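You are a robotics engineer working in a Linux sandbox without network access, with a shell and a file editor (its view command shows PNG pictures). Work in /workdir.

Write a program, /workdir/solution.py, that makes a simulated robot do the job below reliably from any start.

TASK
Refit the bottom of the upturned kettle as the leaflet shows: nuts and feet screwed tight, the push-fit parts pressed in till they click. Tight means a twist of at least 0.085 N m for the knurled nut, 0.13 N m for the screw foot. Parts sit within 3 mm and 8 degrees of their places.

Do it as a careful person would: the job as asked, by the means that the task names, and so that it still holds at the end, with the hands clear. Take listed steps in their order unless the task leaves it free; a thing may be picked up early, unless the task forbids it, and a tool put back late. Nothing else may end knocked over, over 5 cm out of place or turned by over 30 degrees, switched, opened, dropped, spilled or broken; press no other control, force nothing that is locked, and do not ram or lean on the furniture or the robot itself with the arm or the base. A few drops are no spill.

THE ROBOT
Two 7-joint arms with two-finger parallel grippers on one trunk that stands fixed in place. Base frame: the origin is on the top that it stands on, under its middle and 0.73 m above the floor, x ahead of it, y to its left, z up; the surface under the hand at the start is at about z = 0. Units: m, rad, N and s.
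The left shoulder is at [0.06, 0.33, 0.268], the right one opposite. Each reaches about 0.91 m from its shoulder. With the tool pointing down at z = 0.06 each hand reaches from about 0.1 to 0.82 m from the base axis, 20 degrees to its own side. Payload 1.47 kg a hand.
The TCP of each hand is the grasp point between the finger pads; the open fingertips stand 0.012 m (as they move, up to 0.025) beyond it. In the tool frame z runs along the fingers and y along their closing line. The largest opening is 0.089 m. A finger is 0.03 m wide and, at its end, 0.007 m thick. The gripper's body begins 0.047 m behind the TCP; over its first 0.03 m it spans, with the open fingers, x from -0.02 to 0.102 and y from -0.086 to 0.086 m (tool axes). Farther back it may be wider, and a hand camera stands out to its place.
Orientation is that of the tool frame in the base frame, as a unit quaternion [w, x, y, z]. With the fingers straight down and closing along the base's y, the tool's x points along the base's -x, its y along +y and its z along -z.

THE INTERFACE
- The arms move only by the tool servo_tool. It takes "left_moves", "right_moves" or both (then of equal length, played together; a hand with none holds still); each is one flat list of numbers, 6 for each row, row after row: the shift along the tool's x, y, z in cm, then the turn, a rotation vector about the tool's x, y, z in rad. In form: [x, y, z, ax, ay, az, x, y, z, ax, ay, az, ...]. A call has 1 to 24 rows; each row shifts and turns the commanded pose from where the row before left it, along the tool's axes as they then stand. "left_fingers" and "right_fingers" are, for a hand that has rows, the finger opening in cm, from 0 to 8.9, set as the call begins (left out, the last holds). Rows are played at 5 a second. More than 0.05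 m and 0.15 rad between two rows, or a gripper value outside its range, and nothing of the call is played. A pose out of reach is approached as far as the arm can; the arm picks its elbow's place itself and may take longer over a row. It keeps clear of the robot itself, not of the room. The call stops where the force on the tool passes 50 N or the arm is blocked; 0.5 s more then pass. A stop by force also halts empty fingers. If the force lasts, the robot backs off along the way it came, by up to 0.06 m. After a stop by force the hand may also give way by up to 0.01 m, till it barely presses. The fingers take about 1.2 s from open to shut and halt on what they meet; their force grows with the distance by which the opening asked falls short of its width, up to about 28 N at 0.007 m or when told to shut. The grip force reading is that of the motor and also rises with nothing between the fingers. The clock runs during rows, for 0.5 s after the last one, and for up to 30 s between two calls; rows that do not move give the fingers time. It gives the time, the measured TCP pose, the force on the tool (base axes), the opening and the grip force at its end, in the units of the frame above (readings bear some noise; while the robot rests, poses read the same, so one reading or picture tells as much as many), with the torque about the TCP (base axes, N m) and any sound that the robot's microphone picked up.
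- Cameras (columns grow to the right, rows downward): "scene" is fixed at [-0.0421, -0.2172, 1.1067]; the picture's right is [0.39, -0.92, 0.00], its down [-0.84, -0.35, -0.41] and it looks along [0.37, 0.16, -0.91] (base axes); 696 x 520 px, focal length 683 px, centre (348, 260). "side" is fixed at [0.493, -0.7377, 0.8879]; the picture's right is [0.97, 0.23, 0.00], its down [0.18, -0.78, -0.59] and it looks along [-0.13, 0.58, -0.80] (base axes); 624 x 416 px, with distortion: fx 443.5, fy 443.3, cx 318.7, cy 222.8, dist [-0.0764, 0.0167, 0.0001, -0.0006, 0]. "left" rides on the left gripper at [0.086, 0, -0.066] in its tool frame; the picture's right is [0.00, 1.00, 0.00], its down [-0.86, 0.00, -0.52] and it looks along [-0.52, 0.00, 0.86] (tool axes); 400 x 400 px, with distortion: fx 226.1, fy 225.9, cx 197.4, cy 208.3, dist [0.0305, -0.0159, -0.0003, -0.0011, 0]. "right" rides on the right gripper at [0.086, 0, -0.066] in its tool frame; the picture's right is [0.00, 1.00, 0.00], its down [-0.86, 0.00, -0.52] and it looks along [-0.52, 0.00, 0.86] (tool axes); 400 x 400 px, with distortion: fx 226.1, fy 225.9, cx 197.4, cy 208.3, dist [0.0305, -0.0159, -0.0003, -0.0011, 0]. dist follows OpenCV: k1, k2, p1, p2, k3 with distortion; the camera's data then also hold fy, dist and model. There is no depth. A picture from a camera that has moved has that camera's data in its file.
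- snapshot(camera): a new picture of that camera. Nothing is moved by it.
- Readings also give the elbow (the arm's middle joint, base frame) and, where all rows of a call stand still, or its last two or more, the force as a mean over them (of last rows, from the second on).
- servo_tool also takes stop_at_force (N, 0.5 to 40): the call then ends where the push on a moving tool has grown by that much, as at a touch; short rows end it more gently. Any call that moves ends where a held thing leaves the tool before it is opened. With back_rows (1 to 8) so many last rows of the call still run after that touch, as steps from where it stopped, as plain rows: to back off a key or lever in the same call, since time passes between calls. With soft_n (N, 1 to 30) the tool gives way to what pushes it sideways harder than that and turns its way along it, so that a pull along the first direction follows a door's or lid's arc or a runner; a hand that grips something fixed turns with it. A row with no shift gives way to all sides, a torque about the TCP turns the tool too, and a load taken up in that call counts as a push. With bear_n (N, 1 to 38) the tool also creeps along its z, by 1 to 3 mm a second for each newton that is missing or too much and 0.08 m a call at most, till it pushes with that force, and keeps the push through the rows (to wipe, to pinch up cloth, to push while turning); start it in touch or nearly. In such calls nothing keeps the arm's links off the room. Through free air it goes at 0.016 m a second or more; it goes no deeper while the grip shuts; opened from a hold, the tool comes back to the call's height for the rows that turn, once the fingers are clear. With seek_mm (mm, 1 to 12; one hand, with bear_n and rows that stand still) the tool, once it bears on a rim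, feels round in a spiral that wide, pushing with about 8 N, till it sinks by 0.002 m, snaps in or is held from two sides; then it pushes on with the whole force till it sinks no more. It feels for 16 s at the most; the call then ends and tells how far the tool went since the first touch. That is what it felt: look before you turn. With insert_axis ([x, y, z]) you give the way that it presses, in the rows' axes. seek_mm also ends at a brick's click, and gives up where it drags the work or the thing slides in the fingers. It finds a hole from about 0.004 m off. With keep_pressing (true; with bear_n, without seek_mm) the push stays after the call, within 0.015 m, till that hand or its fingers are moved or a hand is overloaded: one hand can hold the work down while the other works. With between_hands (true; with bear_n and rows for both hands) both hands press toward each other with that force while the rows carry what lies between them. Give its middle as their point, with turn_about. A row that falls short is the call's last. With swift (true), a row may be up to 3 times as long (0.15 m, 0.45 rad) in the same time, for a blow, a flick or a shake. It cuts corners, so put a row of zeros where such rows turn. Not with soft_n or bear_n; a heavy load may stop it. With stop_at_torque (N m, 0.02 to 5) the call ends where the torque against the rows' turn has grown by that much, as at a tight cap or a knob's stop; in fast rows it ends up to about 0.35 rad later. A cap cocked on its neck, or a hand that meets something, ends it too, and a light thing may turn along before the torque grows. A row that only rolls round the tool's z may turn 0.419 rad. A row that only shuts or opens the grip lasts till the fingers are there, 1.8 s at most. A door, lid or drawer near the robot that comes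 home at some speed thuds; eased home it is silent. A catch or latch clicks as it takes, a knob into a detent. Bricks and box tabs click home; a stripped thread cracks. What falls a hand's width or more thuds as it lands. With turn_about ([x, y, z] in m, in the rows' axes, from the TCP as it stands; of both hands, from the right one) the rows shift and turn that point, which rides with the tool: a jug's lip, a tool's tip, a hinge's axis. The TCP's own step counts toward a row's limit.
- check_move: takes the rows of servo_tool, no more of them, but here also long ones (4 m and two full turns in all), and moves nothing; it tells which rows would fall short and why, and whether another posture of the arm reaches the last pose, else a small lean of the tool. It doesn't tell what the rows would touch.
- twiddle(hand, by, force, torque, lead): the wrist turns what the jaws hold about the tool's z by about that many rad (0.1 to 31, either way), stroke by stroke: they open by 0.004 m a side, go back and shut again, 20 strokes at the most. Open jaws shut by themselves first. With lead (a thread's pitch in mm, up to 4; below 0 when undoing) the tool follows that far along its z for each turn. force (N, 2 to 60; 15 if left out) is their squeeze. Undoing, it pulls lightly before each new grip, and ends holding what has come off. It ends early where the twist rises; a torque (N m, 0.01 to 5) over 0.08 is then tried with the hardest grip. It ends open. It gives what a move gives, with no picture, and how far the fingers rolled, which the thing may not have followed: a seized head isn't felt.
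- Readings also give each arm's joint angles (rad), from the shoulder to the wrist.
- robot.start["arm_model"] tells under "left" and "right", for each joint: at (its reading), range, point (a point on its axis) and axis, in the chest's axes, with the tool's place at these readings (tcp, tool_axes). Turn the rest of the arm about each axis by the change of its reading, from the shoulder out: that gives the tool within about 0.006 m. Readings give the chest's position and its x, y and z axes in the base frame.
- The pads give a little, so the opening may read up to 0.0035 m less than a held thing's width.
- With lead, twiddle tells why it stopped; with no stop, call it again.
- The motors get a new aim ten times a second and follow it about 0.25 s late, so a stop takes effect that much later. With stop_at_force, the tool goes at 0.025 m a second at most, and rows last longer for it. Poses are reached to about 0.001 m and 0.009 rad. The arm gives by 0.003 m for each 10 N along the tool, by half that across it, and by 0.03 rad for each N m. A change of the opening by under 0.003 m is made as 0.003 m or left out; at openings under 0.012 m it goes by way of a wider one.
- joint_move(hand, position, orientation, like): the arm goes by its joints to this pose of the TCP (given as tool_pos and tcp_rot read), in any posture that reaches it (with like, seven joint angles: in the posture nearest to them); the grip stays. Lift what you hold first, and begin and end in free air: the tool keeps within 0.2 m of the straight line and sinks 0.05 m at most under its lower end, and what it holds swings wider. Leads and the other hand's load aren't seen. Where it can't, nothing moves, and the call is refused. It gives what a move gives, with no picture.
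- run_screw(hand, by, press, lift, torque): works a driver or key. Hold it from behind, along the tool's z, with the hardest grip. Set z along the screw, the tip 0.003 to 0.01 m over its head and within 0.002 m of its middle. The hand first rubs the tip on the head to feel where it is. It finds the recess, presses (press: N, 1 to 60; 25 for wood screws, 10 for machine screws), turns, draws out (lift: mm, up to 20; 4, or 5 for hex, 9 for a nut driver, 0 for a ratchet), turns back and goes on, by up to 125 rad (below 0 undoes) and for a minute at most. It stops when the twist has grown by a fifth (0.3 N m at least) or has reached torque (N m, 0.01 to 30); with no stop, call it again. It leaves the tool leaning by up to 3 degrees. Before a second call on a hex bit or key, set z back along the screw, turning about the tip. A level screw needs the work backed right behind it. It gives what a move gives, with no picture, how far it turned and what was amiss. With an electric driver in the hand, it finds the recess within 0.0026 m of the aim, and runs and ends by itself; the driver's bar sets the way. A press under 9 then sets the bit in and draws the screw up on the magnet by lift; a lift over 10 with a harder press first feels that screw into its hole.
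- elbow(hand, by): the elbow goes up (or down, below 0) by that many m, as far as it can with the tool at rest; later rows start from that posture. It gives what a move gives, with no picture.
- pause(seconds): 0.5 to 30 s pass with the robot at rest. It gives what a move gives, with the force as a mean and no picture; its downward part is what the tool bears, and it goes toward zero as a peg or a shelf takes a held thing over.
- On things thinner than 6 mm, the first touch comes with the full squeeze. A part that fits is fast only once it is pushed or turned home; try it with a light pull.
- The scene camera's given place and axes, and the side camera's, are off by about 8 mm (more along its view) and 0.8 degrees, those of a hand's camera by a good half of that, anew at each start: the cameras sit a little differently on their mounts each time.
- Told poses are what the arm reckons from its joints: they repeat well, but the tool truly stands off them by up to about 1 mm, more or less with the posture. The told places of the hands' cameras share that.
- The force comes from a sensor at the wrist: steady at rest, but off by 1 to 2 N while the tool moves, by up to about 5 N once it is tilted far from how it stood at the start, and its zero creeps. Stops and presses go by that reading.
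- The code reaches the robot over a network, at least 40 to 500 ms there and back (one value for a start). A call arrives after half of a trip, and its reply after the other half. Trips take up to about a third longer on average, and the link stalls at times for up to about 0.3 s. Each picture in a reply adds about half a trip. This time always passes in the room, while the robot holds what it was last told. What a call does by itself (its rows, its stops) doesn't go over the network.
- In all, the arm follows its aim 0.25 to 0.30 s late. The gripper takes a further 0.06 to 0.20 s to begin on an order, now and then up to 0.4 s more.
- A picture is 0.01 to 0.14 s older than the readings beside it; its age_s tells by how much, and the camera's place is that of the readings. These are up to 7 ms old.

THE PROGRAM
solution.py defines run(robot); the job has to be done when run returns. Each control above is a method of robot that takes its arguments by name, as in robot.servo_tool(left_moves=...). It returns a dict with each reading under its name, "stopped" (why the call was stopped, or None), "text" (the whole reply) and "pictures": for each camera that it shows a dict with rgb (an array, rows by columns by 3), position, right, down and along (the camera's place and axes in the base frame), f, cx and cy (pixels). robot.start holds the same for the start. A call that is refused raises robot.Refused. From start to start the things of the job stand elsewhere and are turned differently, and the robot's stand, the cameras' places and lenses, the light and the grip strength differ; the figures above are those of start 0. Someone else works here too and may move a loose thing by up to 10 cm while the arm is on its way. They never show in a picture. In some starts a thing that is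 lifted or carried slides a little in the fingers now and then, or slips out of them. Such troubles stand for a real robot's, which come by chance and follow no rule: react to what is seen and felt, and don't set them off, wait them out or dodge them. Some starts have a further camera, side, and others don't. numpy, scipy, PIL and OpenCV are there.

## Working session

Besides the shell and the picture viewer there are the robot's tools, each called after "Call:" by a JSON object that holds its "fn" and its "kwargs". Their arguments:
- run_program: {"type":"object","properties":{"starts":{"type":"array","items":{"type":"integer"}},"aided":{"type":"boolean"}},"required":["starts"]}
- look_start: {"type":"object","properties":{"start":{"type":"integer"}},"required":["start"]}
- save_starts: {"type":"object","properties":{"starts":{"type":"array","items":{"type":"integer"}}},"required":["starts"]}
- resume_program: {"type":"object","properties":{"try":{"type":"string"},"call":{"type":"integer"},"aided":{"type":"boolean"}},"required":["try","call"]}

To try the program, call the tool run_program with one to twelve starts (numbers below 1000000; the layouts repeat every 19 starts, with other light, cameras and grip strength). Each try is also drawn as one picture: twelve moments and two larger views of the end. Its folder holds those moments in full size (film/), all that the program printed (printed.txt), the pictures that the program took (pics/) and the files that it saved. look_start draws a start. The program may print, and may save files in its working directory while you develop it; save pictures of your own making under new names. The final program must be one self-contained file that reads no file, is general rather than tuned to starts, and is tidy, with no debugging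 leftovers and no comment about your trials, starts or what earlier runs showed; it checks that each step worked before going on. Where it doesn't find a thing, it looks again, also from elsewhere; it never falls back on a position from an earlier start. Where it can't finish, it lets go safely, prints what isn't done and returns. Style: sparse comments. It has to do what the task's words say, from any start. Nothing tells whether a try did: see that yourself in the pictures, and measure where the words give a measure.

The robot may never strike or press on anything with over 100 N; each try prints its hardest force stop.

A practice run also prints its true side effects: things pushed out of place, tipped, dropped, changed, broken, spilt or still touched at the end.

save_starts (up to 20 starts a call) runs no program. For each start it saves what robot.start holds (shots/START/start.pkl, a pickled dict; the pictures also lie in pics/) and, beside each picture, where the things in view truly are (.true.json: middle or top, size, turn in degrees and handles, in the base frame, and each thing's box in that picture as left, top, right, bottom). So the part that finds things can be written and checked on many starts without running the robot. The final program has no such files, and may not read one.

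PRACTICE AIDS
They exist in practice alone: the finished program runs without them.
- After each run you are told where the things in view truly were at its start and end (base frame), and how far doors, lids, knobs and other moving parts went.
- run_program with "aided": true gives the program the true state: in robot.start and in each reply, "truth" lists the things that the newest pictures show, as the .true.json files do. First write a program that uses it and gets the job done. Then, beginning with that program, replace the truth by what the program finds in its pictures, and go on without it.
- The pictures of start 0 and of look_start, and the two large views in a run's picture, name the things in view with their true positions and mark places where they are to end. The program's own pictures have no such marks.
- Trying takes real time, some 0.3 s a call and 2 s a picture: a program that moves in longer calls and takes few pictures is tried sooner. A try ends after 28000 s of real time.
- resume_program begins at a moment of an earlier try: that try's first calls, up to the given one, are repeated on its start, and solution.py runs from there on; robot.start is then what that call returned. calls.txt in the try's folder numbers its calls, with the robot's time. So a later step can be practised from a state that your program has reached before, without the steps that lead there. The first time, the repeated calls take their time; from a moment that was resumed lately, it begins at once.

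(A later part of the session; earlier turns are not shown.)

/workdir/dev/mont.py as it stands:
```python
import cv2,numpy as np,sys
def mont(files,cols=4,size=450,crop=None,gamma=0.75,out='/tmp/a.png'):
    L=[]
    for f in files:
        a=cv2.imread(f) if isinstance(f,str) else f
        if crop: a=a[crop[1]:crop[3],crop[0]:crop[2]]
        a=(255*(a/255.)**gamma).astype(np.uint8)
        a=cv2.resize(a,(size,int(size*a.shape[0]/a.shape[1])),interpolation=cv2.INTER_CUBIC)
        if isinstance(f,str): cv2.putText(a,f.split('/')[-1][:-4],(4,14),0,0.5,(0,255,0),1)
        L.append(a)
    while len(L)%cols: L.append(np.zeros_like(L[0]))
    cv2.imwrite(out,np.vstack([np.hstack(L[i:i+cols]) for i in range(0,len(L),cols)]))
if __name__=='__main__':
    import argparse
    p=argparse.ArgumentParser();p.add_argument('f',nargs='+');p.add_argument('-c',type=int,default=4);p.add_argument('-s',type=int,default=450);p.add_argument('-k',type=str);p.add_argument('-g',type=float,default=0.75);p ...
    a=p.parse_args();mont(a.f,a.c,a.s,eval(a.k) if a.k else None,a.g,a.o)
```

```bash
cd /workdir && sed -n 420,567p dev/src/j_job.py
```

```text
                    goal = self.reach_top(arm, step, opening)
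                self.fingers(arm, 0.014)
                self.push_top(arm, goal, step.meets, 0)
                self.twist_down(arm, goal, flush + 0.001, (4, 5, 6, 7, 8, 10, 13, 16, 20, 24)[:6 + count], 0.35)
                self.ease(arm)
                left = self.height(arm, goal)
                note("flat", round(left / MM, 1))  # DEV
                if left > flush + 0.0025:
                    continue
                self.slide(arm, moved(goal, UP * (left + 0.005)))
                self.fingers(arm, opening)
            left = self.push_top(arm, goal, left, 26, lambda: arm.opening < opening - 0.002)
            self.fingers(arm, 0.037)
            if left < -0.006:
                raise Trouble("the seal is not on the coupler")
            if left < (0.0015 if count else 0.0007):
                return
        raise Lost("the seal does not go down")

    def free_arc(self, arm, axis, opening):
        """The widest range of turns of the tool about its present one that touches nothing."""
        turns = np.arange(-66, 67) * 5 * DEG
        poses = np.array([axis @ at(yaw=turn) for turn in turns])
        joint = arm.q[6] - arm.side * turns
        free = (self.fine_gap(poses, opening) > 1.2 * MM) & (joint > arm.low[6] + 0.2) & (joint < arm.high[6] - 0.2)
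        Q = np.c_[np.tile(arm.q[:6], (len(turns), 1)), joint]
        free &= self.gaps(arm, Q, opening)[0] > 0.004
        free[66] = True
        arcs = ndimage.label(free)[0]
        return turns[arcs == arcs[66]][[0, -1]]

    def screw(self, arm, step, goal):
        """Turns stroke by stroke, and at the end in small steps till the twist is there."""
        self.press(arm, 6)
        self.ease(arm)
        opening = arm.held.width + 0.006
        axis = moved(goal, (arm.pose - goal)[:3, 3] * (0.5, 0.5, 0))
        first, last = self.free_arc(arm, axis, opening)
        note("arc", round(first / DEG), round(last / DEG), "height", round(self.height(arm, goal) / MM, 2))  # DEV
        height, angle, turned, idle, slowly = step.sinks, 0.0, 0.0, [arm.torque[2]], False

        def turn_to(end, most, fingers=None, lead=0.0, **options):
            count = int(np.ceil(abs(end - angle) / most))
            row = (0, 0, 100 * lead * (end - angle) / count / 2 / np.pi, 0, 0, (end - angle) / count)
            self.play(arm, [np.zeros(6)] * (fingers is not None) + [row] * count, fingers, **options)
            middle = (angle + end) / 2
            return middle + wrap(turn_of(inv(axis) @ arm.pose)[2] - middle)

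        while turned < 2 * np.pi * (step.sinks / step.pitch + 4):
            shut = None
            if angle > last - 0.15:
                angle = turn_to(first, 0.4, opening)
                self.settle(arm, moved(axis, UP * height) @ at(yaw=first))
                idle.append(arm.torque[2])
                if slowly:
                    self.fingers(arm, 0)
                else:
                    shut = 0
            before = angle
            if slowly:
                angle = turn_to(angle + 0.1, 0.4, shut)
            else:
                angle = turn_to(last, 0.4, shut, step.pitch, stop_at_torque=0.1)
            turned += angle - before
            height = max(height - step.pitch * (angle - before) / 2 / np.pi, 0)
            twist = arm.torque[2] - np.median(idle[-8:])
            note("stroke", slowly, round(turned / 2 / np.pi, 2), "twist", round(twist, 3), "w", round(arm.opening / MM, 1), (arm.force - self.zero).round(1), bool(self.reply["stopped"]))  # DEV
            self.check_hold(arm)
            if twist > step.twist:
                if height < 1.5 * step.pitch:
                    break
                last = angle - 0.3
                if last < first + 0.4:
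                    self.let_go(arm)
                    raise Lost("the %s jams before it is down" % step.kind.name)
            slowly = twist > 0.035 or (not slowly and bool(self.reply["stopped"]))
        else:
            self.take_back(arm, step, "does not get tight")
        self.play(arm, (0, 0, 0, 0, 0, -0.02))
        self.let_go(arm)

    def recover(self):
        """Lifts the hands clear and sets down what they hold."""
        for arm in self.arms:
            if not arm.held and arm.opening < 0.004:
                self.fingers(arm, 0.012)
            for _ in range(8):
                if self.hand_gap(arm, arm.pose[None], arm.opening)[0] > 0.011:
                    break
                self.slide(arm, moved(arm.pose, UP * 0.02 if arm.pose[2, 2] < -0.95 else -0.02 * arm.pose[:3, 2]))
            if arm.held:
                self.check_hold(arm)
                up = (arm.pose @ arm.held.pose)[2, :3] - 0.3 * arm.held.pose[2, :3]
                lay = spin(*turn_of(max((T for T, _ in arm.held.kind.rests), key=lambda T: T[2, :3] @ up)))
                placed = self.put(arm, STEPS[len(self.fitted)], lay)
                placed.expected, placed.doubtful = False, placed.kind is not COVER

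    def fit(self, step):
        self.last_place, self.sought, self.tried, self.refuted = None, None, [], []
        for _ in range(6):
            try:
                self.plan = None
                self.recover()
                note("STEP", step.kind.name)  # DEV
                arm = self.take(step)
                self.insert(arm, step)
                self.fitted.append(step)
                self.track_kettle(self.look(arm))
                return
            except Lost:
                raise
            except Trouble as trouble:
                note("TROUBLE", trouble)  # DEV
                if step in self.fitted:
                    return
                reason = trouble
                self.upset |= {step.kind} & STUBBY
                self.tried += [self.plan] * (self.plan is not None)
        raise reason

    def complete(self):
        wanted = [step.kind for step in STEPS] + [HOLDER]
        return all(sum(thing.trust > 0.22 for thing in self.known(kind)) >= wanted.count(kind) for kind in wanted)

    def work(self):
        for view in self.get_bearings():
            self.scan(view)
        self.survey(self.complete)
        for step in STEPS:
            self.fit(step)


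def run(robot):
    fitter = Fitter(robot)
    watch(fitter)  # DEV
    try:
        fitter.work()
    except (Trouble, robot.Refused) as trouble:
        print("Stopped:", trouble)
    try:
        fitter.recover()
        for arm in fitter.arms:
            fitter.park(arm)
    except (Trouble, robot.Refused) as trouble:
        print("While clearing the hands:", trouble)
    left = [step.kind.name for step in STEPS if step not in fitter.fitted]
    print("Not done: " + ", ".join(left) if left else "All parts are fitted.")
    report(fitter)  # DEV
```

```bash
cd /workdir && cat dev/src/h_scene.py
```

```text
# ---------------------------------------------------------------- knowing the workplace

EYE_AXIS = np.array([-0.5176, 0.0, 0.8556])
ALIKE = {VENT: SPACER, FOOT: SPACER, PADDLE: RED_LINK}
LOW_THINGS = (at(), shape(slab(4000, 4000, -100, 34)))


def eye_pose(target, distance, yaw, tilt):
    """The tool pose from which the hand's camera looks at a target; at a tilt of 31 degrees it looks straight down."""
    T = at(*target, yaw) @ spin(y=tilt) @ DOWN
    return moved(T, -T[:3, :3] @ (EYE_AXIS * distance + CAMERA))


def family(thing):
    return ALIKE.get(thing.kind, thing.kind)


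def confusable(one, other):
    """Whether two sightings are of the same thing."""
    small, large = sorted([one, other], key=lambda thing: max(thing.kind.extent))
    if family(one) is family(other):
        return size((one.middle - other.middle)[:2]) < 0.008 + 0.3 * max(large.kind.extent)
    return family(small).paint in large.kind.paints and clearance([large.solid], small.middle[None, None], 0.0)[0] < 0.004


class Scene(Body):
    """What is known of the room, the kettle and the parts, and the looking that keeps it up to date."""

    def __init__(self, robot):
        super().__init__(robot)
        self.kettle = None
        self.leaflet = None
        self.sought = None
        self.refuted = []
        self.upset = set()
        self.walls = []
        self.loose = []
        self.fitted = []
        x, y = np.mgrid[0:0.8:0.02, -0.56:0.57:0.02]
        self.cells = np.c_[x.ravel(), y.ravel(), 0 * x.ravel()]
        self.seen = np.zeros(len(self.cells), bool)
        self.bare = np.zeros(len(self.cells), bool)

    def solids(self):
        return [(self.kettle, KETTLE_HULL), LOW_THINGS] + [thing.solid for thing in self.known(COVER)]

    def known(self, kind):
        return sorted([thing for thing in self.loose if thing.kind is kind], key=lambda thing: -thing.trust)

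    def assembly(self):
        """The kettle's top with the parts fitted so far, as one shape."""
        kinds = [step.kind for step in self.fitted]
        covered = COVER in kinds
        shown = self.fitted[kinds.index(SWITCH_ARM):] if covered else self.fitted
        bodies = [step.kind.body + np.r_[step.seat[:2, 3], 0, 0, 0, step.seat[2, 3], step.seat[2, 3], 0] for step in shown[::-1]]
        return np.vstack(bodies + [KETTLE[[0, -3, -2, -1]] if covered else KETTLE])

    def arm_solids(self):
        out = []
        for arm in self.arms:
            centres = arm.link_centres(arm.chain(arm.q[None]))[0] / MM
            out.append((at(), shape(*[disc(2 * r, max(z - r, 0), z + r, x, y) for (x, y, z), r in zip(centres, LINKS[:, 4])], disc(140, 0, 14, *arm.base[:2] / MM))))
        return out

    def view(self, arm, picture):
        view = View(picture, arm.lens, hand_solids(arm))
        view.arm, view.tool = arm, arm.pose
        view.robot = self.arm_solids() + [(self.other(arm).pose, shape(slab(150, 180, -160, 25, 35)))]
        view.held = [(arm.pose @ arm.held.pose, arm.held.kind.body)] if arm.held else []
        arm.last_view = view
        return view

    def look(self, arm):
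        self.call("pause", seconds=0.5)
        reply = self.robot.snapshot(camera=arm.name)
        keep(self, arm, reply)  # DEV
        return self.view(arm, reply["pictures"][arm.name])

    def go(self, arm, goal, posture=None):
        self.park(self.other(arm))
        self.travel(arm, goal, posture)

    def map_room(self, views, margin):
        masks = [~view.shadow(view.screens + view.robot + [(self.kettle, KETTLE_BULK)], int(4 + margin / MM)) for view in views]
        self.leaflet = spot_leaflet(views[:4], masks[:4])
        face = self.leaflet @ LEAFLET_LEAN
        self.walls = spot_walls(views, [mask & ~view.shadow([(face, LEAFLET)], 6) for view, mask in zip(views, masks)], self.leaflet)
        extra = margin / MM
        self.room = CAMERA_STAND + [
            (face, shape(slab(60, 436 + 2 * extra, 0, 308 + extra, 27 - extra))), (self.leaflet, shape(slab(140, 436, 0, 130, 140))),
            *[(wall, shape(slab(1000, 4000, 0, 2000, 485 - extra))) for wall in self.walls]]
        self.plan_parking()

    def get_bearings(self):
        """Finds the kettle and the room from where the hands stand, then learns where the cameras sit."""
        views = [self.view(arm, self.robot.start["pictures"][arm.name]) for arm in self.arms]
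        for arm in self.arms:
            q = np.r_[arm.q[:6], wrap(arm.q[6] + 80 * DEG)]
            q[6] = np.clip(q[6], arm.low[6] + 0.1, arm.high[6] - 0.1)
            self.swing(arm, q, arm.pose @ inv(arm.tool(arm.q[None])[0]) @ arm.tool(q[None])[0])
            views.append(self.look(arm))
        fits = []
        for view in views[1], views[0], views[3], views[2]:
            fits.append(spot_kettle(view))
            if fits[-1][1] > 0.6:
                break
        pose, agree = max(fits, key=lambda fit: fit[1])
        if agree < 0.3:
            raise Trouble("the kettle is not to be seen")
        self.kettle = at(*pose[:2, 3], KETTLE_TOP, heading(pose))
        self.map_room(views, 0.018)
        for arm in self.arms:
            views += self.calibrate(arm)
        for view in views:
            view.pose = view.told @ view.arm.lens
        self.map_room(views, 0.0)
        return views

    def calibrate(self, arm):
        views, fits, yaws = [], [], []
        for distance, tilt in [(0.19, 0), (0.19, 31), (0.19, 0), (0.24, 15), (0.2, 20), (0.2, 0), (0.21, 31), (0.22, 10)]:
            goals = [eye_pose(self.kettle[:3, 3], distance, yaw, tilt * DEG) for yaw in ROUND[::2]]
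            Q, costs = self.postures(arm, goals)
            for yaw in yaws:
                costs += 2 * np.maximum(np.cos(ROUND[::2] - yaw) + 0.3, 0) ** 2
            costs[self.gaps(arm, Q)[1] < 0.018] = np.inf
            best = costs.argmin()
            if not np.isfinite(costs[best]):
                continue
            self.go(arm, goals[best], Q[best])
            view = self.look(arm)
            fit, agree = match_kettle(view, self.kettle, 0.028)
            note("CAL", arm.name, round(ROUND[::2][best] / DEG), (fit[:3, 3] / MM).round(1), round(heading(fit) / DEG, 1), round(agree, 2))  # DEV
            if agree > 0.45:
                views.append(view)
                fits.append(fit)
                yaws.append(ROUND[::2][best])
            if len(views) >= 4:
                kettle, agree, lens = fit_lens(views, fits)
                note("LENS", arm.name, (lens[:3, 3] / MM).round(2), (turn_of(lens) / DEG).round(2), (kettle[:3, 3] / MM).round(2), round(heading(kettle) / DEG, 2), round(agree, 2))  # DEV
                if agree > 0.5:
                    self.kettle, arm.lens = kettle, lens
                    return views
        raise Trouble("the %s camera does not show the kettle well" % arm.name)

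    def table_mask(self, view):
        """The pixels in which nothing hides the table."""
        standing = [(self.kettle, KETTLE_HULL), (self.leaflet @ LEAFLET_LEAN, LEAFLET), (self.leaflet, shape(slab(160, 430, 0, 2, 78)))]
        hidden = view.shadow(view.screens + view.robot + view.held, 5) | view.shadow(CAMERA_STAND + standing, 3)
        rows, columns = np.indices(hidden.shape)
        points = view.on_level(np.dstack([columns, rows]), 0).reshape(hidden.shape + (3,))
        for wall in self.walls:
            hidden |= carry(inv(wall), points)[..., 0] > -0.004
        return ~hidden & (size(points - view.pose[:3, 3]) < 0.62)

    def well_seen(self, view, points):
        way = view.pose[:3, 3] - points
        return view.holds(view.project(points), 14) & (size(way) < 0.43) & (way[:, 2] > 0.66 * size(way))

    def in_reach(self, points):
        reach = np.minimum(*[size((points - arm.base)[:, :2]) for arm in self.arms])
        free = clearance(self.room + [(self.kettle, KETTLE_BULK)], (points * (1, 1, 0) + 0.005 * UP)[:, None], 0.0)
        return (reach > 0.085) & (reach < 0.72) & (points[:, 0] > -0.005) & (free > 0.004)

    def scan(self, view):
        """Brings the list of loose things up to date with a picture; returns the things that it shows."""
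        clear = self.table_mask(view)
        if clear.mean() < 0.04:
            return []
        found = self.scan_cover(view, clear)
        clear &= ~view.shadow([thing.solid for thing in self.known(COVER)], 4)
        if clear.mean() < 0.02:
            return found
        evidence = Evidence(view, clear)
        bare = np.float32(evidence.filled < -0.5)
        pixels, shown = view.project(self.cells), self.well_seen(view, self.cells)
        shown &= sample(cv2.erode(np.float32(clear), np.ones((7, 7))), pixels) > 0.5
        self.seen |= shown
        self.bare[shown] = sample(cv2.blur(bare, (11, 11)), pixels[shown]) > 0.85

        def gone(thing):
            """Whether bare table shows in its place, or this picture should show it better than the one that did."""
            spots, distance = view.project(thing.filling()), size(thing.middle - view.pose[:3, 3])
            if thing.kind is COVER or distance > 0.45:
                return False
            open_share, bare_share = (np.mean(sample(mask, spots) * view.holds(spots, 8)) for mask in (np.float32(clear), bare))
            return bare_share > 0.7 or open_share > 0.99 and thing.trust < 0.45 * min(1, 0.2 / distance)

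        covers = [thing.solid for thing in self.known(COVER)]
        earlier = [thing for thing in self.loose if not gone(thing) and (thing.kind is COVER or clearance(covers, thing.middle[None, None], 0.0)[0] > 0)]
        for thing in evidence.things(self.sought):
            distance = size(thing.middle - view.pose[:3, 3])
            thing.trust *= min(1, 0.2 / distance)
            thing.evidence = [evidence] if distance < CLOSE else []
            thing.doubtful = thing.trust < 0.16
            if thing.doubtful and (thing.kind is not self.sought or any(size(thing.middle - place) < 0.015 for place in self.refuted)):
                continue
            if not self.in_reach(thing.middle[None])[0]:
                continue
            same = [old for old in earlier if confusable(old, thing)]
            plain = thing.trust > 0.4 or thing.trust > 0.22 and all(old.kind is thing.kind for old in same)
            if thing.evidence and plain or all(thing.weight > old.weight for old in same):
                earlier = [old for old in earlier if old not in same]
                found.append(thing)
        self.loose = earlier + [thing for thing in found if thing not in earlier]
        note("scan", [(t.kind.name, (t.middle / MM).round().tolist(), round(float(t.trust), 2)) for t in found])  # DEV
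        return found

    def scan_cover(self, view, clear):
        if any(step.kind is COVER for step in self.fitted) or any(arm.held and arm.held.kind is COVER for arm in self.arms):
            return []

        def share_shown(pose):
            rim = view.project(carry(pose, np.c_[0.07 * np.cos(ROUND), 0.07 * np.sin(ROUND), 0.035 + 0 * ROUND]))
            return np.mean(sample(np.float32(clear), rim) * view.holds(rim))

        pose, agree = spot_cover(view, clear)
        if self.sought is COVER and 0 < agree <= 0.5:
            pose, agree = max((pose, agree), spot_upturned_cover(view, pose), key=lambda fit: fit[1])
        cover = Thing(COVER, pose, agree * share_shown(pose) * (agree > 0.5))
        cover.expected = True
        for old in self.known(COVER):
            if cover.trust > 0.35 or cover.trust > old.trust or (share_shown(old.pose) > 0.55 and apart(old.pose, pose) > 0.02):
                self.loose.remove(old)
        if cover.trust < 0.15 or self.known(COVER):
            return []
        self.loose.append(cover)
        return [cover]

    def survey(self, enough, distance=0.3, near=None):
        """Looks at the table, or at the part of it near a given place, the largest unseen piece first."""
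        wanted = self.in_reach(self.cells)
        worth = wanted * (1.0 if near is None else np.interp(size((self.cells - near)[:, :2]), (0.04, 0.13, 0.17), (6, 1, 0)))
        if not worth.any():
            return
        plans = []
        for arm in self.arms:
            targets = self.cells[self.random.choice(len(worth), 110, p=worth / worth.sum())]
            goals = [eye_pose(target, distance, self.random.uniform(0, 2 * np.pi), self.random.choice([10, 31]) * DEG) for target in targets]
            Q, costs = self.postures(arm, goals)
            costs[self.gaps(arm, Q)[1] < 0.025] = np.inf
            for goal, q, cost in zip(goals, Q, costs):
                if cost < 3:
                    view = copy.copy(arm.last_view)
                    view.pose = goal @ inv(view.tool) @ view.pose
                    view.screens = [(goal, view.screens[0][1])]
                    shown = wanted & self.well_seen(view, self.cells)
                    shown[shown] = view.sees(self.cells[shown] + 0.003 * UP, self.room[:3] + [(self.kettle, KETTLE_HULL)])
                    plans.append((arm, goal, q, cost, shown))
        last = None
        while plans and not enough():
            gains = [worth[shown & ~self.seen].sum() * (1 if arm is last else 0.6) / (1 + 0.3 * cost) for arm, _, _, cost, shown in plans]
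            last, goal, q, _, shown = plans.pop(int(np.argmax(gains)))
            note("SURVEY", last.name, (shown & ~self.seen).sum(), "left", (wanted & ~self.seen).sum(), len(plans))  # DEV
            if worth[shown & ~self.seen].sum() < 4:
                break
            try:
                self.go(last, goal, q)
            except Trouble:
                continue
            self.scan(self.look(last))
            worth = worth * np.where(shown, 0.4, 1)

    def look_round(self, thing):
        """Goes to where a thing shows from another side."""
        eyes = [evidence.view.pose[:3, 3] for evidence in thing.evidence] + thing.eyes
        options, from_above = [], thing.kind in self.upset and not any(steep(eye, thing) for eye in eyes)
        for arm in [thing.evidence[-1].view.arm] if thing.evidence else self.arms:
            goals = np.array([eye_pose(thing.middle, distance, yaw, tilt * DEG) for yaw in ROUND[::2]
                              for distance, tilt in ((0.165, 0), (0.175, 20), (0.185, 31), (0.19, 45), (0.19, -12))])
            Q, costs = self.postures(arm, goals, 0.04)
            costs[self.hand_gap(arm, goals, 0.04) < 0.01] = np.inf
            for goal, q, cost in zip(goals, Q, costs):
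                eye = carry(goal, CAMERA)
                if np.isfinite(cost) and not blocked(KETTLE_HULL, carry(inv(self.kettle), thing.middle[None]), carry(inv(self.kettle), eye))[0]:
                    cost += sum(40 * max(0.13 - size(eye - other), 0) for other in eyes) + 9 * (from_above and not steep(eye, thing))
                    options.append((cost, arm, goal, q))
        if not options:
            self.dismiss(thing)
            raise Trouble("no good view of the %s" % thing.kind.name)
        _, arm, goal, q = min(options, key=lambda option: option[0])
        thing.eyes.append(carry(goal, CAMERA))
        self.fingers(arm, 0.04)
        self.go(arm, goal, q)
        return arm

    def dismiss(self, thing):
        self.loose = [old for old in self.loose if old is not thing]
        self.refuted.append(thing.middle)

    def check_alike(self, kind):
        """Looks closely at what may have been mistaken for something else from afar."""
        alike = [thing for thing in self.loose if ALIKE.get(kind, kind) is family(thing) and not thing.measured]
        needed = [step.kind for step in STEPS[len(self.fitted):]]
        for thing in sorted(alike, key=lambda thing: (needed.count(thing.kind) - len(self.known(thing.kind)), thing.trust)):
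            if not self.known(kind) and thing in self.loose:
                self.examine(self.look_round(thing), thing)

    def find(self, kind, near=None):
        for distance, place in [(0.23, near)] * (near is not None) + [(0.3, None), (0.3, None), (0.2, None)]:
            if place is None:
                self.check_alike(kind)
            if not self.known(kind):
                self.sought, self.seen[:] = kind, False
                self.survey(lambda: self.known(kind), distance, place)
        if not self.known(kind):
            raise Lost("no %s is to be seen" % kind.name)
        return self.known(kind)[0]

    def examine(self, arm, thing):
        """Takes a close look at a thing; returns it as it is now, or None where it is no longer there."""
        view = self.look(arm)
        found = [new for new in self.scan(view) if family(new) is family(thing)]
        new = min(found, key=lambda new: size(new.middle - thing.middle), default=None)
        if new is None or size(new.middle - thing.middle) > 0.012 + 0.3 * max(thing.kind.extent):
            if thing in self.loose and thing.misses < 2 and new is None:
                thing.misses += 1
                thing.doubtful = not thing.measured
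                return thing
            self.dismiss(thing)
            return None
        self.loose = [old for old in self.loose if old is not thing or old is new]
        if new.kind is COVER:
            new.pose = sharpen([view], COVER, new.pose, 0.0015)
        elif new.evidence:
            others = [old.solid for old in self.loose if old is not new and old.kind is not COVER]
            new.propped = clearance(others, new.filling()[None], 0.0)[0] < 1.5 * MM
            if size(new.middle - thing.middle) < 0.014:
                new.evidence = [old for old in thing.evidence if old.view.arm is arm and apart(old.view.pose, view.pose) > 0.04][-2:] + new.evidence
                new.rivals += [thing] * thing.expected
            decide(new, thing.kind in self.upset and not thing.expected)
        new.measured = True
        return new if new.kind is thing.kind else None

    def track_kettle(self, view, span=0.004):
        """Measures the kettle anew, since it is loose in its cradle."""
        body = self.assembly()
        pose = search([view], body, self.kettle, grid(FLAT, (span, 0.001), (span, 0.001), (8 * span, 0.016)), view.held, every=2)
        pose, agree, _ = refine([view], body, pose, others=view.held)
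        note("kettle", (pose[:2, 3] / MM).round(2), round(heading(pose) / DEG, 2), round(agree, 2))  # DEV
        if agree > 0.33:
            self.kettle = pose
        elif span < 0.01:
            self.track_kettle(view, 0.012)
        else:
            raise Trouble("the kettle is not where it was")
```

```bash
cd /workdir && cat dev/src/g_spot.py
```

```text
# ---------------------------------------------------------------- finding the parts

# Each paint against the table's colour: hue and its spread (degrees), strength and its spread (logarithmic).
PAINTS = {"white": (44, 9, 0.19, 0.3), "beige": (53, 7, 0.3, 0.22), "brass": (68, 9, 0.9, 0.45), "amber": (53, 6, 1.1, 0.3),
          "rubber": (40, 6, 0.78, 0.25), "brown": (27, 8, 0.58, 0.35), "red": (7, 10, 1.05, 0.45), "green": (155, 22, 0.42, 0.5),
          "blue": (-114, 22, 0.5, 0.5), "wood": (45, 6, 0.6, 0.25), "dark": (25, 40, 0.14, 0.5)}
CLOSE = 0.215
TINT_MIX = np.float32([[1, 0, 1 / 12], [-1, 1, 1 / 12], [0, -1, 1 / 12]])


class Thing:
    def __init__(self, kind, pose, trust):
        self.kind, self.pose, self.trust = kind, pose, trust
        self.rivals, self.evidence, self.eyes = [], [], []
        self.propped = self.doubtful = self.measured = self.expected = False
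        self.shifts = self.misses = 0
        self.width = None

    @property
    def middle(self):
        return carry(self.pose, self.kind.middle)

    @property
    def solid(self):
        return self.pose, self.kind.body

    @property
    def weight(self):
        return self.trust * max(self.kind.extent) ** 0.4

    @property
    def upright(self):
        return self.pose[2, 2] > 0.97

    @property
    def open_above(self):
        return self.kind is COVER and self.pose[2, 2] < -0.9

    def filling(self):
        """Points that fill the thing."""
        low, high = bounds(self.kind.body)
        points = np.stack(np.meshgrid(*np.linspace(low, high, 11).T), -1).reshape(-1, 3)
        return carry(self.pose, points[depth(self.kind.body, points) < 0.2 * MM])


def tints(view, clear):
    """How each pixel's colour (two numbers) and lightness differ from the table round it."""
    logs = np.log(cv2.GaussianBlur(view.rgb, (0, 0), 0.8) + 8) @ TINT_MIX
    small, clear = cv2.resize(logs, None, fx=0.25, fy=0.25, interpolation=cv2.INTER_AREA), clear[2::4, 2::4]
    usual = np.median(small[clear], 0)
    plain = clear & (size((small - usual)[..., :2]) < 0.15)
    filled = small[tuple(ndimage.distance_transform_edt(~plain, return_distances=False, return_indices=True))]
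    table = (cv2.medianBlur(np.uint8(np.clip((filled - usual) * 300 + 128, 0, 255)), 29) - 128.0) / 300 + usual
    for _ in range(2):
        weight = np.float32(clear & (size(small - table) < 0.05))[..., None] * np.ones(3)
        table = (cv2.GaussianBlur(small * weight, (0, 0), 3) + 0.03 * table) / (cv2.GaussianBlur(weight, (0, 0), 3) + 0.03)
    return logs - cv2.resize(np.float32(table), logs.shape[1::-1])


class Evidence:
    """For each pixel and paint a vote, from -1 (bare table) to 1."""

    def __init__(self, view, clear):
        self.view, self.clear = view, clear
        tint = tints(view, clear)
        colour = size(tint[..., :2])
        strength = np.hypot(colour, np.minimum(tint[..., 2], 0) * 0.5 * (colour < 0.25))
        peak = np.maximum(cv2.dilate(strength, np.ones((4, 4), np.uint8)), 0.13)
        peak = np.where(strength > 0.25, np.minimum(peak, 1.6 * strength), peak)
        self.filled = np.clip((strength / peak - 0.52) * 6, -1, 1) * clear
        hue = np.degrees(np.arctan2(tint[..., 1], tint[..., 0]))
        self.votes = {}
        for paint, (own, spread, strong, leeway) in PAINTS.items():
            miss = (wrap(hue - own, 360) / spread) ** 2 + (np.log(peak / strong) / leeway) ** 2
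            if paint in ("white", "beige", "dark"):
                miss += (np.maximum(tint[..., 2] + 0.04 if paint == "dark" else -tint[..., 2] - 0.06, 0) / 0.04) ** 2
            self.votes[paint] = np.float32(np.minimum(self.filled, 0) + np.maximum(self.filled, 0) * np.exp(-miss / 2))

    def stamps(self, kind, poses):
        """For each pose: the corner of a patch of the picture, and which prism shows in each of its pixels."""
        eyes = carry(np.linalg.inv(poses), self.view.pose[None, :3, 3])[:, 0]
        rims = []
        for prism in kind.body:
            rim = outline(prism, max(prism[2:4]) / 2.5)[0]
            rims.append(self.view.project(carry(poses, np.vstack([np.c_[rim, np.full(len(rim), np.clip(z, 0, kind.extent[2]))] for z in prism[5:7]]))))
        every = np.concatenate(rims, 1)
        centres = np.c_[kind.body[:, :2], kind.body[:, 5:7].mean(1)]
        for i, eye in enumerate(eyes):
            corner = np.floor(every[i].min(0)).astype(int) - 5
            stamp = np.zeros(np.minimum(every[i].max(0) - corner + 6, 900).astype(int)[::-1], np.uint8)
            for j in np.argsort(-size(centres - eye)):
                if not kind.body[j, 7]:
                    cv2.fillConvexPoly(stamp, cv2.convexHull(np.int32(16 * shrunk(rims[j][i] - corner))), int(j) + 1, shift=4)
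            if kind is SEAL:
                ends = [cv2.fillConvexPoly(0 * stamp, np.int32(16 * (end - corner)), 1, shift=4) for end in np.split(rims[1][i], 2)]
                stamp[ends[0] & ends[1] > 0] = 0
            yield corner, stamp

    def rate(self, kind, corner, stamp, reach=0):
        """The votes for a stamp at each shift within reach."""
        wide = np.array(stamp.shape[::-1]) + 2 * reach
        total = 0
        for paint in set(kind.paints):
            own = np.float32([0] + [paint == other for other in kind.paints])[stamp]
            total = total + cv2.matchTemplate(patch(self.votes[paint], corner - reach, wide), own, cv2.TM_CCORR)
        return total

    def candidates(self, kind, pixel, area):
        """The best pose for each way of resting that fits a patch of the kind's paint."""
        for rest, period in kind.rests:
            origin = self.view.on_level(pixel, carry(rest, kind.middle)[2])[0] * (1, 1, 0)
            spacing = np.clip(0.005 / size(kind.extent[:2]) * 2, 0.08, 0.3)
            poses = np.array([at(*origin, yaw) @ rest for yaw in np.linspace(0, period, int(period / spacing) + 1, endpoint=False)])
            best = (0,)
            for pose, (corner, stamp) in zip(poses, self.stamps(kind, poses)):
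                covers = np.count_nonzero(stamp)
                if not 0.12 * covers < area < 4 * covers:
                    break
                reach = int(2 + 0.5 * np.sqrt(covers))
                _, score, _, shift = cv2.minMaxLoc(self.rate(kind, corner, stamp, reach))
                if score > best[0]:
                    best = score, pose, corner, np.array(shift) - reach, stamp
            if best[0]:
                score, pose, corner, shift, stamp = best
                middle = carry(pose, kind.middle)
                pose = moved(pose, self.view.on_level(self.view.project(middle) + shift, middle[2])[0] - middle)
                yield score * (1 if rest is kind.rests[0][0] else 0.94), kind, pose, corner + shift, stamp

    def quality(self, kind, corner, stamp, lenient):
        """Votes inside count for a thing; its paint running on round it, and pixels not seen, count against it."""
        wide, inside = stamp.shape[::-1], np.uint8(stamp > 0)
        near = cv2.dilate(inside, np.ones((9, 9), np.uint8)) > 0
        ring = near & ~cv2.dilate(inside, np.ones((3, 3), np.uint8)).astype(bool)
        spill = np.maximum(patch(self.votes[kind.paint], corner, wide)[ring], 0).mean()
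        clear = patch(np.float32(self.clear), corner, wide)
        votes, shown = self.rate(kind, corner, stamp)[0, 0] / inside.sum(), clear[stamp > 0].mean()
        strict = votes - 2 * spill - 0.5 * (1 - clear[near].mean())
        return max(strict, 0.45 * (votes / max(shown, 0.45) - 2 * spill)) if lenient else strict

    def things(self, sought=None):
        """What the picture shows; of a sought kind also what is faint and far off."""
        found, tried, whole = [], set(), copy.deepcopy(self.votes)
        for _ in range(2):
            options = []
            for paint, votes in self.votes.items():
                _, _, stats, centres = cv2.connectedComponentsWithStats(cv2.morphologyEx(np.uint8(votes > 0.35), cv2.MORPH_CLOSE, np.ones((3, 3))))
                for area, pixel in zip(stats[1:, 4], centres[1:]):
                    if area > 14 and (paint, *pixel) not in tried:
                        tried.add((paint, *pixel))
                        options += [option for kind in KINDS if kind.paint == paint for option in self.candidates(kind, pixel, area)]
            for score, kind, pose, corner, stamp in sorted(options, key=lambda option: -option[0]):
                quality = self.quality(kind, corner, stamp, kind is sought)
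                if quality > (0.1 if kind is sought and apart(pose, self.view.pose) > CLOSE else 0.25):
                    thing = Thing(kind, pose, quality)
                    thing.rivals = [Thing(other, T, votes / score) for votes, other, T, _, _ in options
                                    if score >= votes > 0.6 * score and size(carry(T, other.middle) - thing.middle) < 0.012]
                    found.append(thing)
                    self.forget(corner, stamp, kind)
        self.votes = whole
        return found

    def forget(self, corner, stamp, kind):
        shift = np.float32([[1, 0, corner[0]], [0, 1, corner[1]]])
        taken = cv2.warpAffine(cv2.dilate(stamp, np.ones((3, 3), np.uint8)), shift, tuple(self.view.limits), flags=cv2.INTER_NEAREST) > 0
        own = np.max([self.votes[paint] for paint in kind.paints], 0)
        for votes in self.votes.values():
            votes[taken & (votes < own + 0.7)] = 0


def shrunk(corners):
    """Takes off the half pixel that drawing a polygon adds."""
    out = corners - corners.mean(0)
    return corners - 0.5 * out / (size(out)[:, None] + 1e-6)


def patch(image, corner, wide):
    """A part of an image, with zeros where it lies outside."""
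    return cv2.warpAffine(image, np.float32([[1, 0, -corner[0]], [0, 1, -corner[1]]]), tuple(int(w) for w in wide), flags=cv2.INTER_NEAREST)


def centred(kind):
    """A kind's shape with its origin in the middle."""
    return kind.body - np.r_[kind.middle[:2], 0, 0, 0, kind.middle[2], kind.middle[2], 0]


def edge_score(views, body, pose, others=()):
    return np.mean([edge_scores(view, pose[None], *shown_edges(view, body, pose, others))[0] for view in views])


def sharpen(views, kind, pose, span=0.003):
    """Fits a part that rests on a level to the edges in pictures."""
    body, pose = centred(kind), pose @ at(*kind.middle)
    turns = bool(kind.period > 0 or abs(pose[2, 2]) < 0.9)
    swing = min(0.008 / size(kind.extent[:2]), 0.3)
    pose = search(views, body, pose, grid(FLAT, (span, 0.00075), (span, 0.00075), (swing * turns, swing / 3)), every=1 + (kind is COVER) * 3)
    return refine(views, body, pose, FLAT[:2 + turns], reaches=(2, 1.5, 1.5, 1.2))[0] @ at(*-kind.middle)


def sharpen_propped(views, kind, pose):
    """The same for a part that may lean or lie on something."""
    body, pose = centred(kind), pose @ at(*kind.middle)
    sight = views[-1].pose[:3, 3] - pose[:3, 3]
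    axis = np.cross(UP, pose[:3, 2 if abs(pose[2, 2]) < 0.7 else 0])
    free = np.vstack([np.r_[sight / sight[2], 0, 0, 0], np.r_[0, 0, 0, axis], FLAT])
    fits = []
    for step in grid(free, (0.006, 0.003), (0.5, 0.25)) + free[0] * 0.006:
        T = search(views, body, nudged(pose, step), grid(FLAT, (0.002, 0.001), (0.002, 0.001), (0.2, 0.1)), every=2)
        fits.append((edge_score(views, body, T), T))
    pose = max(fits, key=lambda fit: fit[0])[1]
    return refine(views, body, pose, np.vstack([FLAT, np.r_[UP, 0, 0, 0], free[1]]), reaches=(2, 1.5, 1.5, 1.2))[0] @ at(*-kind.middle)


def pointings(views, rival):
    """The outline of a stubby part on its side hardly tells which way it points, so the edges choose among all turns."""
    kind = rival.kind
    if abs(rival.pose[2, 2]) > 0.7 or kind.extent[2] > 0.02 or rival.expected:
        return [rival.pose]
    body, pose = centred(kind), rival.pose @ at(*kind.middle)
    fits = [search(views, body, nudged(pose, FLAT[2] * yaw), grid(FLAT, (0.0045, 0.00075), (0.0045, 0.00075))) for yaw in ROUND]
    best = np.argmax([edge_score(views, body, T) for T in fits])
    return [fits[i] @ at(*-kind.middle) for i in (best, best - 12)]


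def hole_score(view, kind, pose):
    """Counts for a pose that shows a part's blind hole where the picture is dark, and against it where it is not."""
    sight = view.pose[:3, 3] - pose[:3, 3]
    if kind not in (FOOT, PADDLE) or sight @ pose[:3, 2] > -0.3 * size(sight):
        return 0.0
    hole, face = (np.median(sample(view.rgb, view.project(carry(pose, radius * np.c_[np.cos(ROUND), np.sin(ROUND), 0 * ROUND]))).max(1))
                  for radius in (0.001, 0.0065))
    return np.clip(0.6 * np.log((face + 5) / (hole + 5)) - 0.17, -0.2, 0.2)


def lie_alike(kind, one, other):
    change = inv(one) @ other
    along = abs(change[2, 2]) if kind in TUBES else change[2, 2]
    return along > 0.9 and not (kind.period and abs(wrap(heading(change), kind.period)) > 0.4)


def steep(eye, thing):
    return (eye - thing.middle)[2] > 0.93 * size(eye - thing.middle)


def decide(thing, upset):
    """Settles by edges and colours in close pictures which of its rivals a thing is.
    Whether a stubby part that may have been upset still stands shows only from straight above."""
    views = [evidence.view for evidence in thing.evidence]
    rated = []
    for rival in thing.rivals:
        for pose in pointings(views, rival):
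            pose = (sharpen_propped if thing.propped and len(views) > 1 else sharpen)(views, rival.kind, pose)
            votes = sum(evidence.rate(rival.kind, *next(evidence.stamps(rival.kind, pose[None])))[0, 0] for evidence in thing.evidence)
            hole = max([hole_score(view, rival.kind, pose) for view in views], key=abs)
            rated.append((edge_score(views, rival.kind.body, pose) + hole + 0.12 * rival.expected, votes, rival.kind, pose))
    most = max(1, *[votes for _, votes, _, _ in rated])
    rated = sorted([(sharp + 0.6 * votes / most, kind, pose) for sharp, votes, kind, pose in rated], key=lambda option: -option[0])
    note("decide", len(views), thing.propped, [(round(float(s), 2), k.name, T[2, :3].round(1).tolist()) for s, k, T in rated[:4]])  # DEV
    _, thing.kind, thing.pose = rated[0]
    lead = min([rated[0][0] - score for score, kind, pose in rated if kind is not thing.kind or not lie_alike(kind, pose, thing.pose)], default=1)
    thing.doubtful = lead < (0.06, 0.03, -1)[len(views) - 1] or thing.propped and len(views) < 2
    thing.doubtful |= upset and len(views) < 3 and not any(steep(view.pose[:3, 3], thing) for view in views)
    thing.expected = not thing.doubtful
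    if len(views) > 1 and not thing.propped:
        thing.pose = sharpen(views[-1:], thing.kind, thing.pose, 0.0015)
```

```bash
cd /workdir && cat dev/src/d_parts.py && cat dev/lab.py
```

```text
# ---------------------------------------------------------------- the things of the job

def ring_of_posts(d, z0, z1, cut=0):
    return [disc(d, z0, z1, 61 * np.cos(a), 61 * np.sin(a), cut) for a in np.radians([60, 180, 300])]


KETTLE_TOP = 0.1547
LEAFLET_LEAN = spin(y=29 * DEG)
LEAFLET = shape(slab(0.6, 430, 0, 305))

# The kettle's frame lies in the middle of its plate, x towards the handle.
KETTLE = shape(
    disc(143.5, -12, -1.7), disc(132, -1.7, 0),
    slab(15.4, 11.6, 0, 5, -30, 15, 3), slab(11, 7, 0, 5.1, -30, 15, 1, cut=1),
    slab(15.4, 11.6, 0, 5, -30, -15, 3), slab(11, 7, 0, 5.1, -30, -15, 1, cut=1),
    slab(21.2, 15.6, 0, 6, 56, 0, 3), slab(17.5, 11.2, 0, 6.1, 56, 0, 1, cut=1),
    disc(13.5, 0, 6, 31, 21), disc(9.2, 0, 6.1, 31, 21, cut=1), disc(21.8, 0, 2.8), disc(18.5, 0, 2.9, cut=1),
    disc(5.2, 0, 12.7, 31, -21), disc(4, 0, 23.5, 0, 35), disc(4, 0, 23.5, 0, -35),
    *ring_of_posts(10, 0, 31.5), *ring_of_posts(4.8, 31.5, 43.2))
KETTLE_BULK = shape(disc(144, -155, -12), slab(48, 24, -140, 0, x=88),
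                    slab(204, 168, -155, -143, x=17), slab(45, 70, -155, -75, x=95))
KETTLE_HULL = np.vstack([KETTLE_BULK, shape(disc(147, -12, 45), slab(36, 24, 0, 30, x=84))])
UPRIGHT, FLIPPED, ON_FACE, ON_BACK, ON_END = np.eye(4), spin(x=np.pi), spin(x=np.pi / 2), spin(x=-np.pi / 2), spin(y=np.pi / 2)
ROUND = np.arange(24) * 15 * DEG


class Kind:
    """A sort of part.

    rests: the ways it can lie, each with the turn (degrees) that repeats its look; trim: prisms of another paint;
    pinches: prisms to hold it by, each with the axes that the fingers may close along (r: any radius).
    """

    def __init__(self, name, paint, prisms, rests, pinches, trim=None):
        self.name, self.paint, self.body = name, paint, shape(*prisms)
        self.paints = [(trim or {}).get(i, paint) for i in range(len(prisms))]
        self.pinches = [(shape(prism), axes) for prism, axes in pinches]
        low, high = bounds(self.body)
        self.middle, self.extent = (low + high) / 2, high - low
        if max(self.extent) < 0.027:
            self.pinches.append((shape(slab(8, 6, 0, high[2] / MM)), "z"))
        self.rests = [(self.resting(turn), period * DEG) for turn, period in rests]
        self.period = self.rests[0][1]

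    def resting(self, turn):
        body, down = self.body[self.body[:, 7] == 0], -turn[2, :3]
        lowest = (body[:, :2] @ down[:2] + (body[:, 2:4] - body[:, 4:5]) @ np.abs(down[:2]) + body[:, 4] * size(down[:2])
                  + (body[:, 5:7] * down[2]).max(1)).max()
        return at(z=lowest - down @ self.middle) @ turn @ at(*-self.middle)


def tube(name, paint, outer, inner, height):
    return Kind(name, paint, [disc(outer, 0, height), disc(inner, -1, height + 1, cut=1)],
                [(UPRIGHT, 0), (ON_FACE, 180)], [(disc(outer, 0, height), "r")])


def link(paint):
    return Kind(paint + " link", paint, [slab(10, 6, 0, 8, r=1), slab(14, 12, 8, 23, r=1)],
                [(UPRIGHT, 180), (ON_FACE, 360), (ON_END, 360), (FLIPPED, 180)], [(slab(14, 12, 8, 23), "xy")], {0: "brass"})


ANY_WAY = [(UPRIGHT, 0), (ON_FACE, 360), (FLIPPED, 0)]
SPACER = tube("ceramic spacer", "white", 12, 4.6, 14)
PIPE = tube("steam pipe", "green", 12, 7, 26)
NUT = tube("knurled nut", "brass", 14, 4.7, 10.6)
SEAL = tube("coupler seal", "rubber", 31, 22, 10.7)
BLUE_LINK, RED_LINK = link("blue"), link("red")
CUT_OUT = Kind("thermal cut-out", "brown", [disc(17, 0, 3), disc(17.6, 3, 13)], ANY_WAY, [(disc(17.6, 3, 13), "r")], {0: "brass"})
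PILOT = Kind("pilot light", "amber", [disc(8, 0, 8), disc(12, 8, 22.5)], ANY_WAY[:2], [(disc(12, 8, 22), "r")], {0: "brass"})
CONTROL = Kind("kettle control", "dark", [slab(28, 86, 0, 3.7, r=7.3), disc(21.8, 3.7, 29), disc(16.4, 29, 29.1),
                                          disc(4.6, -1, 4, 0, 35, cut=1), disc(4.6, -1, 4, 0, -35, cut=1)],
               [(UPRIGHT, 180), (ON_END, 360), (FLIPPED, 180)], [(disc(21.8, 8, 29), "r")], {2: "brass"})
SWITCH_ARM = Kind("switch arm", "white", [slab(51, 10, 10, 19, -10.5), slab(21, 10, 0, 19, 25.5), slab(16, 9, 0, 10, -8), slab(6, 6, 19, 25, 26)],
                  [(UPRIGHT, 360), (ON_FACE, 360), (ON_BACK, 360), (FLIPPED, 360)], [(slab(16, 10, 0, 19, -8), "yz"), (slab(72, 10, 10, 19), "x")])
COVER = Kind("bottom cover", None, [disc(146.6, 0, 35), slab(40, 20, 35, 35.1, -12, 38), disc(35.6, 35, 44), disc(24, 20, 45, cut=1),
                                    disc(10, 30, 36, 33, -28, cut=1), *ring_of_posts(5.6, 30, 36, cut=1)],
             [(UPRIGHT, 360), (FLIPPED, 360)], [(disc(35.6, 35, 44), "r")])
HOLLOW_COVER = np.vstack([COVER.body[[0, 2, 3]], shape(disc(141, -1, 31.5, cut=1))])
FOOT = Kind("screw foot", "beige", [disc(18.6, 0, 12), disc(16.8, 12, 14.6), disc(5.4, -1, 9, cut=1)], ANY_WAY, [(disc(18.6, 0, 12), "r")])
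PADDLE = Kind("switch paddle", "red", [disc(20, 0, 8), slab(19.6, 19.6, 8, 11.7, r=1.5), slab(7, 7, -1, 7, cut=1)],
              [(UPRIGHT, 90), (ON_FACE, 360), (FLIPPED, 90)], [(slab(20, 20, 0, 11.7), "xy")])
VENT = Kind("vent cap", "white", [disc(9, 0, 5), disc(16, 5, 13.5)], ANY_WAY, [(disc(16, 5, 13.5), "r")])
HOLDER = Kind("holder", "wood", [slab(160, 40, 0, 9.5, r=1), *[slab(17, 14, 9.5, 16, x, 0, 3) for x in (-55, 0, 55)]], [(UPRIGHT, 180)], [])
LINK_KINDS = (BLUE_LINK, RED_LINK)
SNUG = (PIPE, PILOT, VENT)
STUBBY = {SPACER, CUT_OUT, NUT, FOOT, PADDLE, VENT}
TUBES = (SPACER, PIPE, NUT, SEAL)
KINDS = [SPACER, CUT_OUT, BLUE_LINK, RED_LINK, PIPE, PILOT, CONTROL, NUT, SEAL, SWITCH_ARM, FOOT, PADDLE, VENT, HOLDER]


class Step:
    """Where a part goes on the kettle, and how (all in mm).

    tip: where the fingertips hold it, over its underside; meets: how far over its seat it meets what guides it;
    sinks: how far over its seat it stops by itself; finish: what has to be done from there.
    """

    def __init__(self, kind, seat, tip, meets, sinks, finish, pitch=0, twist=0):
        self.kind, self.seat, self.finish = kind, at(*np.multiply(seat, MM)), finish
        self.tip, self.meets, self.sinks, self.pitch, self.twist = tip * MM, meets * MM, sinks * MM, pitch * MM, twist


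STEPS = [
    *[Step(SPACER, (0, y, 0), 7.5, 23.5, 0, "lay") for y in (35, -35)],
    Step(CUT_OUT, (0, 0, 0), 5, 2.8, 0, "lay"),
    Step(BLUE_LINK, (-30, 15, 0), 11, 5, 1.3, "click"),
    Step(RED_LINK, (-30, -15, 0), 11, 5, 1.3, "click"),
    Step(PIPE, (31, -21, 0), 15, 12.7, 0, "work_on"),
    Step(PILOT, (31, 21, 0), 12, 6, 1.3, "click"),
    Step(CONTROL, (0, 0, 14), 16, 9.5, 0, "lay"),
    *[Step(NUT, (0, y, 17.7), 3, 6, 4, "screw", pitch=0.7, twist=0.14) for y in (35, -35)],
    Step(SEAL, (0, 0, 17.7), 4, 25.3, 25.3, "slip_over"),
    Step(SWITCH_ARM, (64, 0, 0), 9, 6, 1.3, "click"),
    Step(COVER, (0, 0, 0), 37, 14, 0, "lay"),
    *[Step(FOOT, (x, y, 35), 3, 8.2, 4.6, "screw", pitch=0.8, twist=0.21) for x, y in ((-61, 0), (30.5, 52.8), (30.5, -52.8))],
    Step(PADDLE, (90, 0, 18.3), 3, 6.7, 1.3, "click"),
    Step(VENT, (33, -28, 31.1), 7, 3.9, 1.3, "click")]
import os;os.environ.setdefault('OMP_NUM_THREADS','1');os.environ.setdefault('OPENBLAS_NUM_THREADS','1')
import glob,pickle,time,sys,json
for _f in sorted(glob.glob('/workdir/dev/src/*.py')): exec(compile(open(_f).read(),_f,'exec'))
sys.path.insert(0,'/workdir/dev')
from mont import mont
def load(f): return pickle.load(open(f,'rb'))
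CAL0=dict(zip(('left','right'),load('/workdir/dev/cal0.pkl')))
class Snap: pass
def state(p):
    st=p['state'];h=min(('left','right'),key=lambda h:size(np.array(st[h+'_tool_pos'])-p['position']));a=Snap();w,x,y,z=st[h+'_tcp_rot']
    a.name=h;a.pose=at(*st[h+'_tool_pos']);a.pose[:3,:3]=Rotation.from_quat([x,y,z,w]).as_matrix();a.opening=min(st[h+'_gripper_width'],.0889);return a
def view0(f,cal=CAL0):
    p=load(f);a=state(p);v=View(p,cal[a.name],hand_solids(a));v.arm=a;return v
def draw(v,items,zoom=3,crop=None,centre=None):
    im=cv2.resize(np.uint8(v.rgb[:,:,::-1]),None,fx=zoom,fy=zoom,interpolation=cv2.INTER_CUBIC);allp=[]
    for k,(pose,body) in enumerate(items):
        uv=v.project(carry(pose,shown_edges(v,body,pose,[o for j,o in enumerate(items) if j!=k])[0]));allp.append(uv)
        for u in uv: cv2.circle(im,tuple(int(a*16) for a in (u+.5)*zoom-.5),13,[(0,255,0),(0,255,255),(255,0,255)][k%3],-1,cv2.LINE_AA,4)
    if crop:
        if centre is None: centre=(allp[0].min(0)+allp[0].max(0))/2 if len(allp[0]) else (200,200)
        c=np.clip(centre,crop/2,400-crop/2).astype(int)-crop//2; im=im[c[1]*zoom:(c[1]+crop)*zoom,c[0]*zoom:(c[0]+crop)*zoom]
    return im
KET=at(0.40485,-0.12038,0.1547,-np.pi/2)
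def show(T): return f'{(T[:3,3]*1000).round(2)} yaw {heading(T)/DEG:.2f}'
STARTS=list(range(19))+[19,22,27,1008,5003]
def sviews(i):
    s=load(f'/workdir/shots/{i}/start.pkl');out=[]
    for h in('left','right'):
        p=dict(s['pictures'][h]);p['state']=s;a=state(p);v=View(p,screens=hand_solids(a));v.arm=a;out.append(v)
    return out
def rview(run,n,lens=None):
    p=load(f'/workdir/runs/{run}/v{n:03d}.pkl');h=p['hand'];st=p['state']
    class R: pass
    r=R();r.start=dict(st);r.start['arm_model']=ARM_MODEL(run)
    b=Scene(r);arm=b.arms[h=='right'];arm.lens=p['lens'] if lens is None else lens[h]
    v=b.view(arm,p);v.truth=p['truth'];v.body=b;return v
def ARM_MODEL(run):
    return load('/workdir/shots/0/start.pkl')['arm_model']
RUNS=[f'032_start{i}' for i in (3,4,5,7,8,10,12,14,15,16,17,18)]
def scene_of(run): return load(f'/workdir/runs/{run}/scene.pkl')
def nviews(run): return len(glob.glob(f'/workdir/runs/{run}/v*.pkl'))
def sv(run,n,sc=None):
    sc=sc or scene_of(run);v=rview(run,n,sc['lens']);b=v.body
    b.kettle,b.leaflet,b.walls,b.room=sc['kettle'],sc['leaflet'],sc['walls'],sc['room'];return v
def note(*a): print(*a) if os.environ.get('V') else None
def called(*a): pass
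def keep(*a): pass
KN={k.name:k for k in KINDS+[COVER]}
np.set_printoptions(precision=3,suppress=True,linewidth=170)
def replay(run,n):
    """A Fitter as it stood at picture n, and that view."""
    p=load(f'/workdir/runs/{run}/v{n:03d}.pkl');sc=p['scene']
    class R: pass
    r=R();r.start=dict(p['state']);r.start['arm_model']=ARM_MODEL(run)
    f=f'/workdir/runs/{run}/model.pkl'
    if os.path.exists(f): r.start['arm_model']=load(f)
    b=Fitter(r);b.kettle,b.leaflet,b.walls,b.room,b.bare=sc['kettle'],sc['leaflet'],sc['walls'],sc['room'],sc['bare']
    b.fitted=STEPS[:sc['fitted']];b.loose=[Thing(KN[k],T,t) for k,T,t in sc['loose']]
    for a,q in zip(b.arms,sc['parking']): a.lens=sc['lens'][a.name];a.parking=q
    arm=b.arms[p['hand']=='right']
    if sc['held']: t=Thing(KN[sc['held'][0]],sc['held'][1],1);t.width=sc['held'][2];arm.hold(t)
    v=b.view(arm,p);v.truth=p['truth'];return b,v
def tdesc(t): return f"{t.kind.name} {(t.middle*1000).round()} z{t.pose[2,:3].round(0)} {t.trust:.2f}"
```

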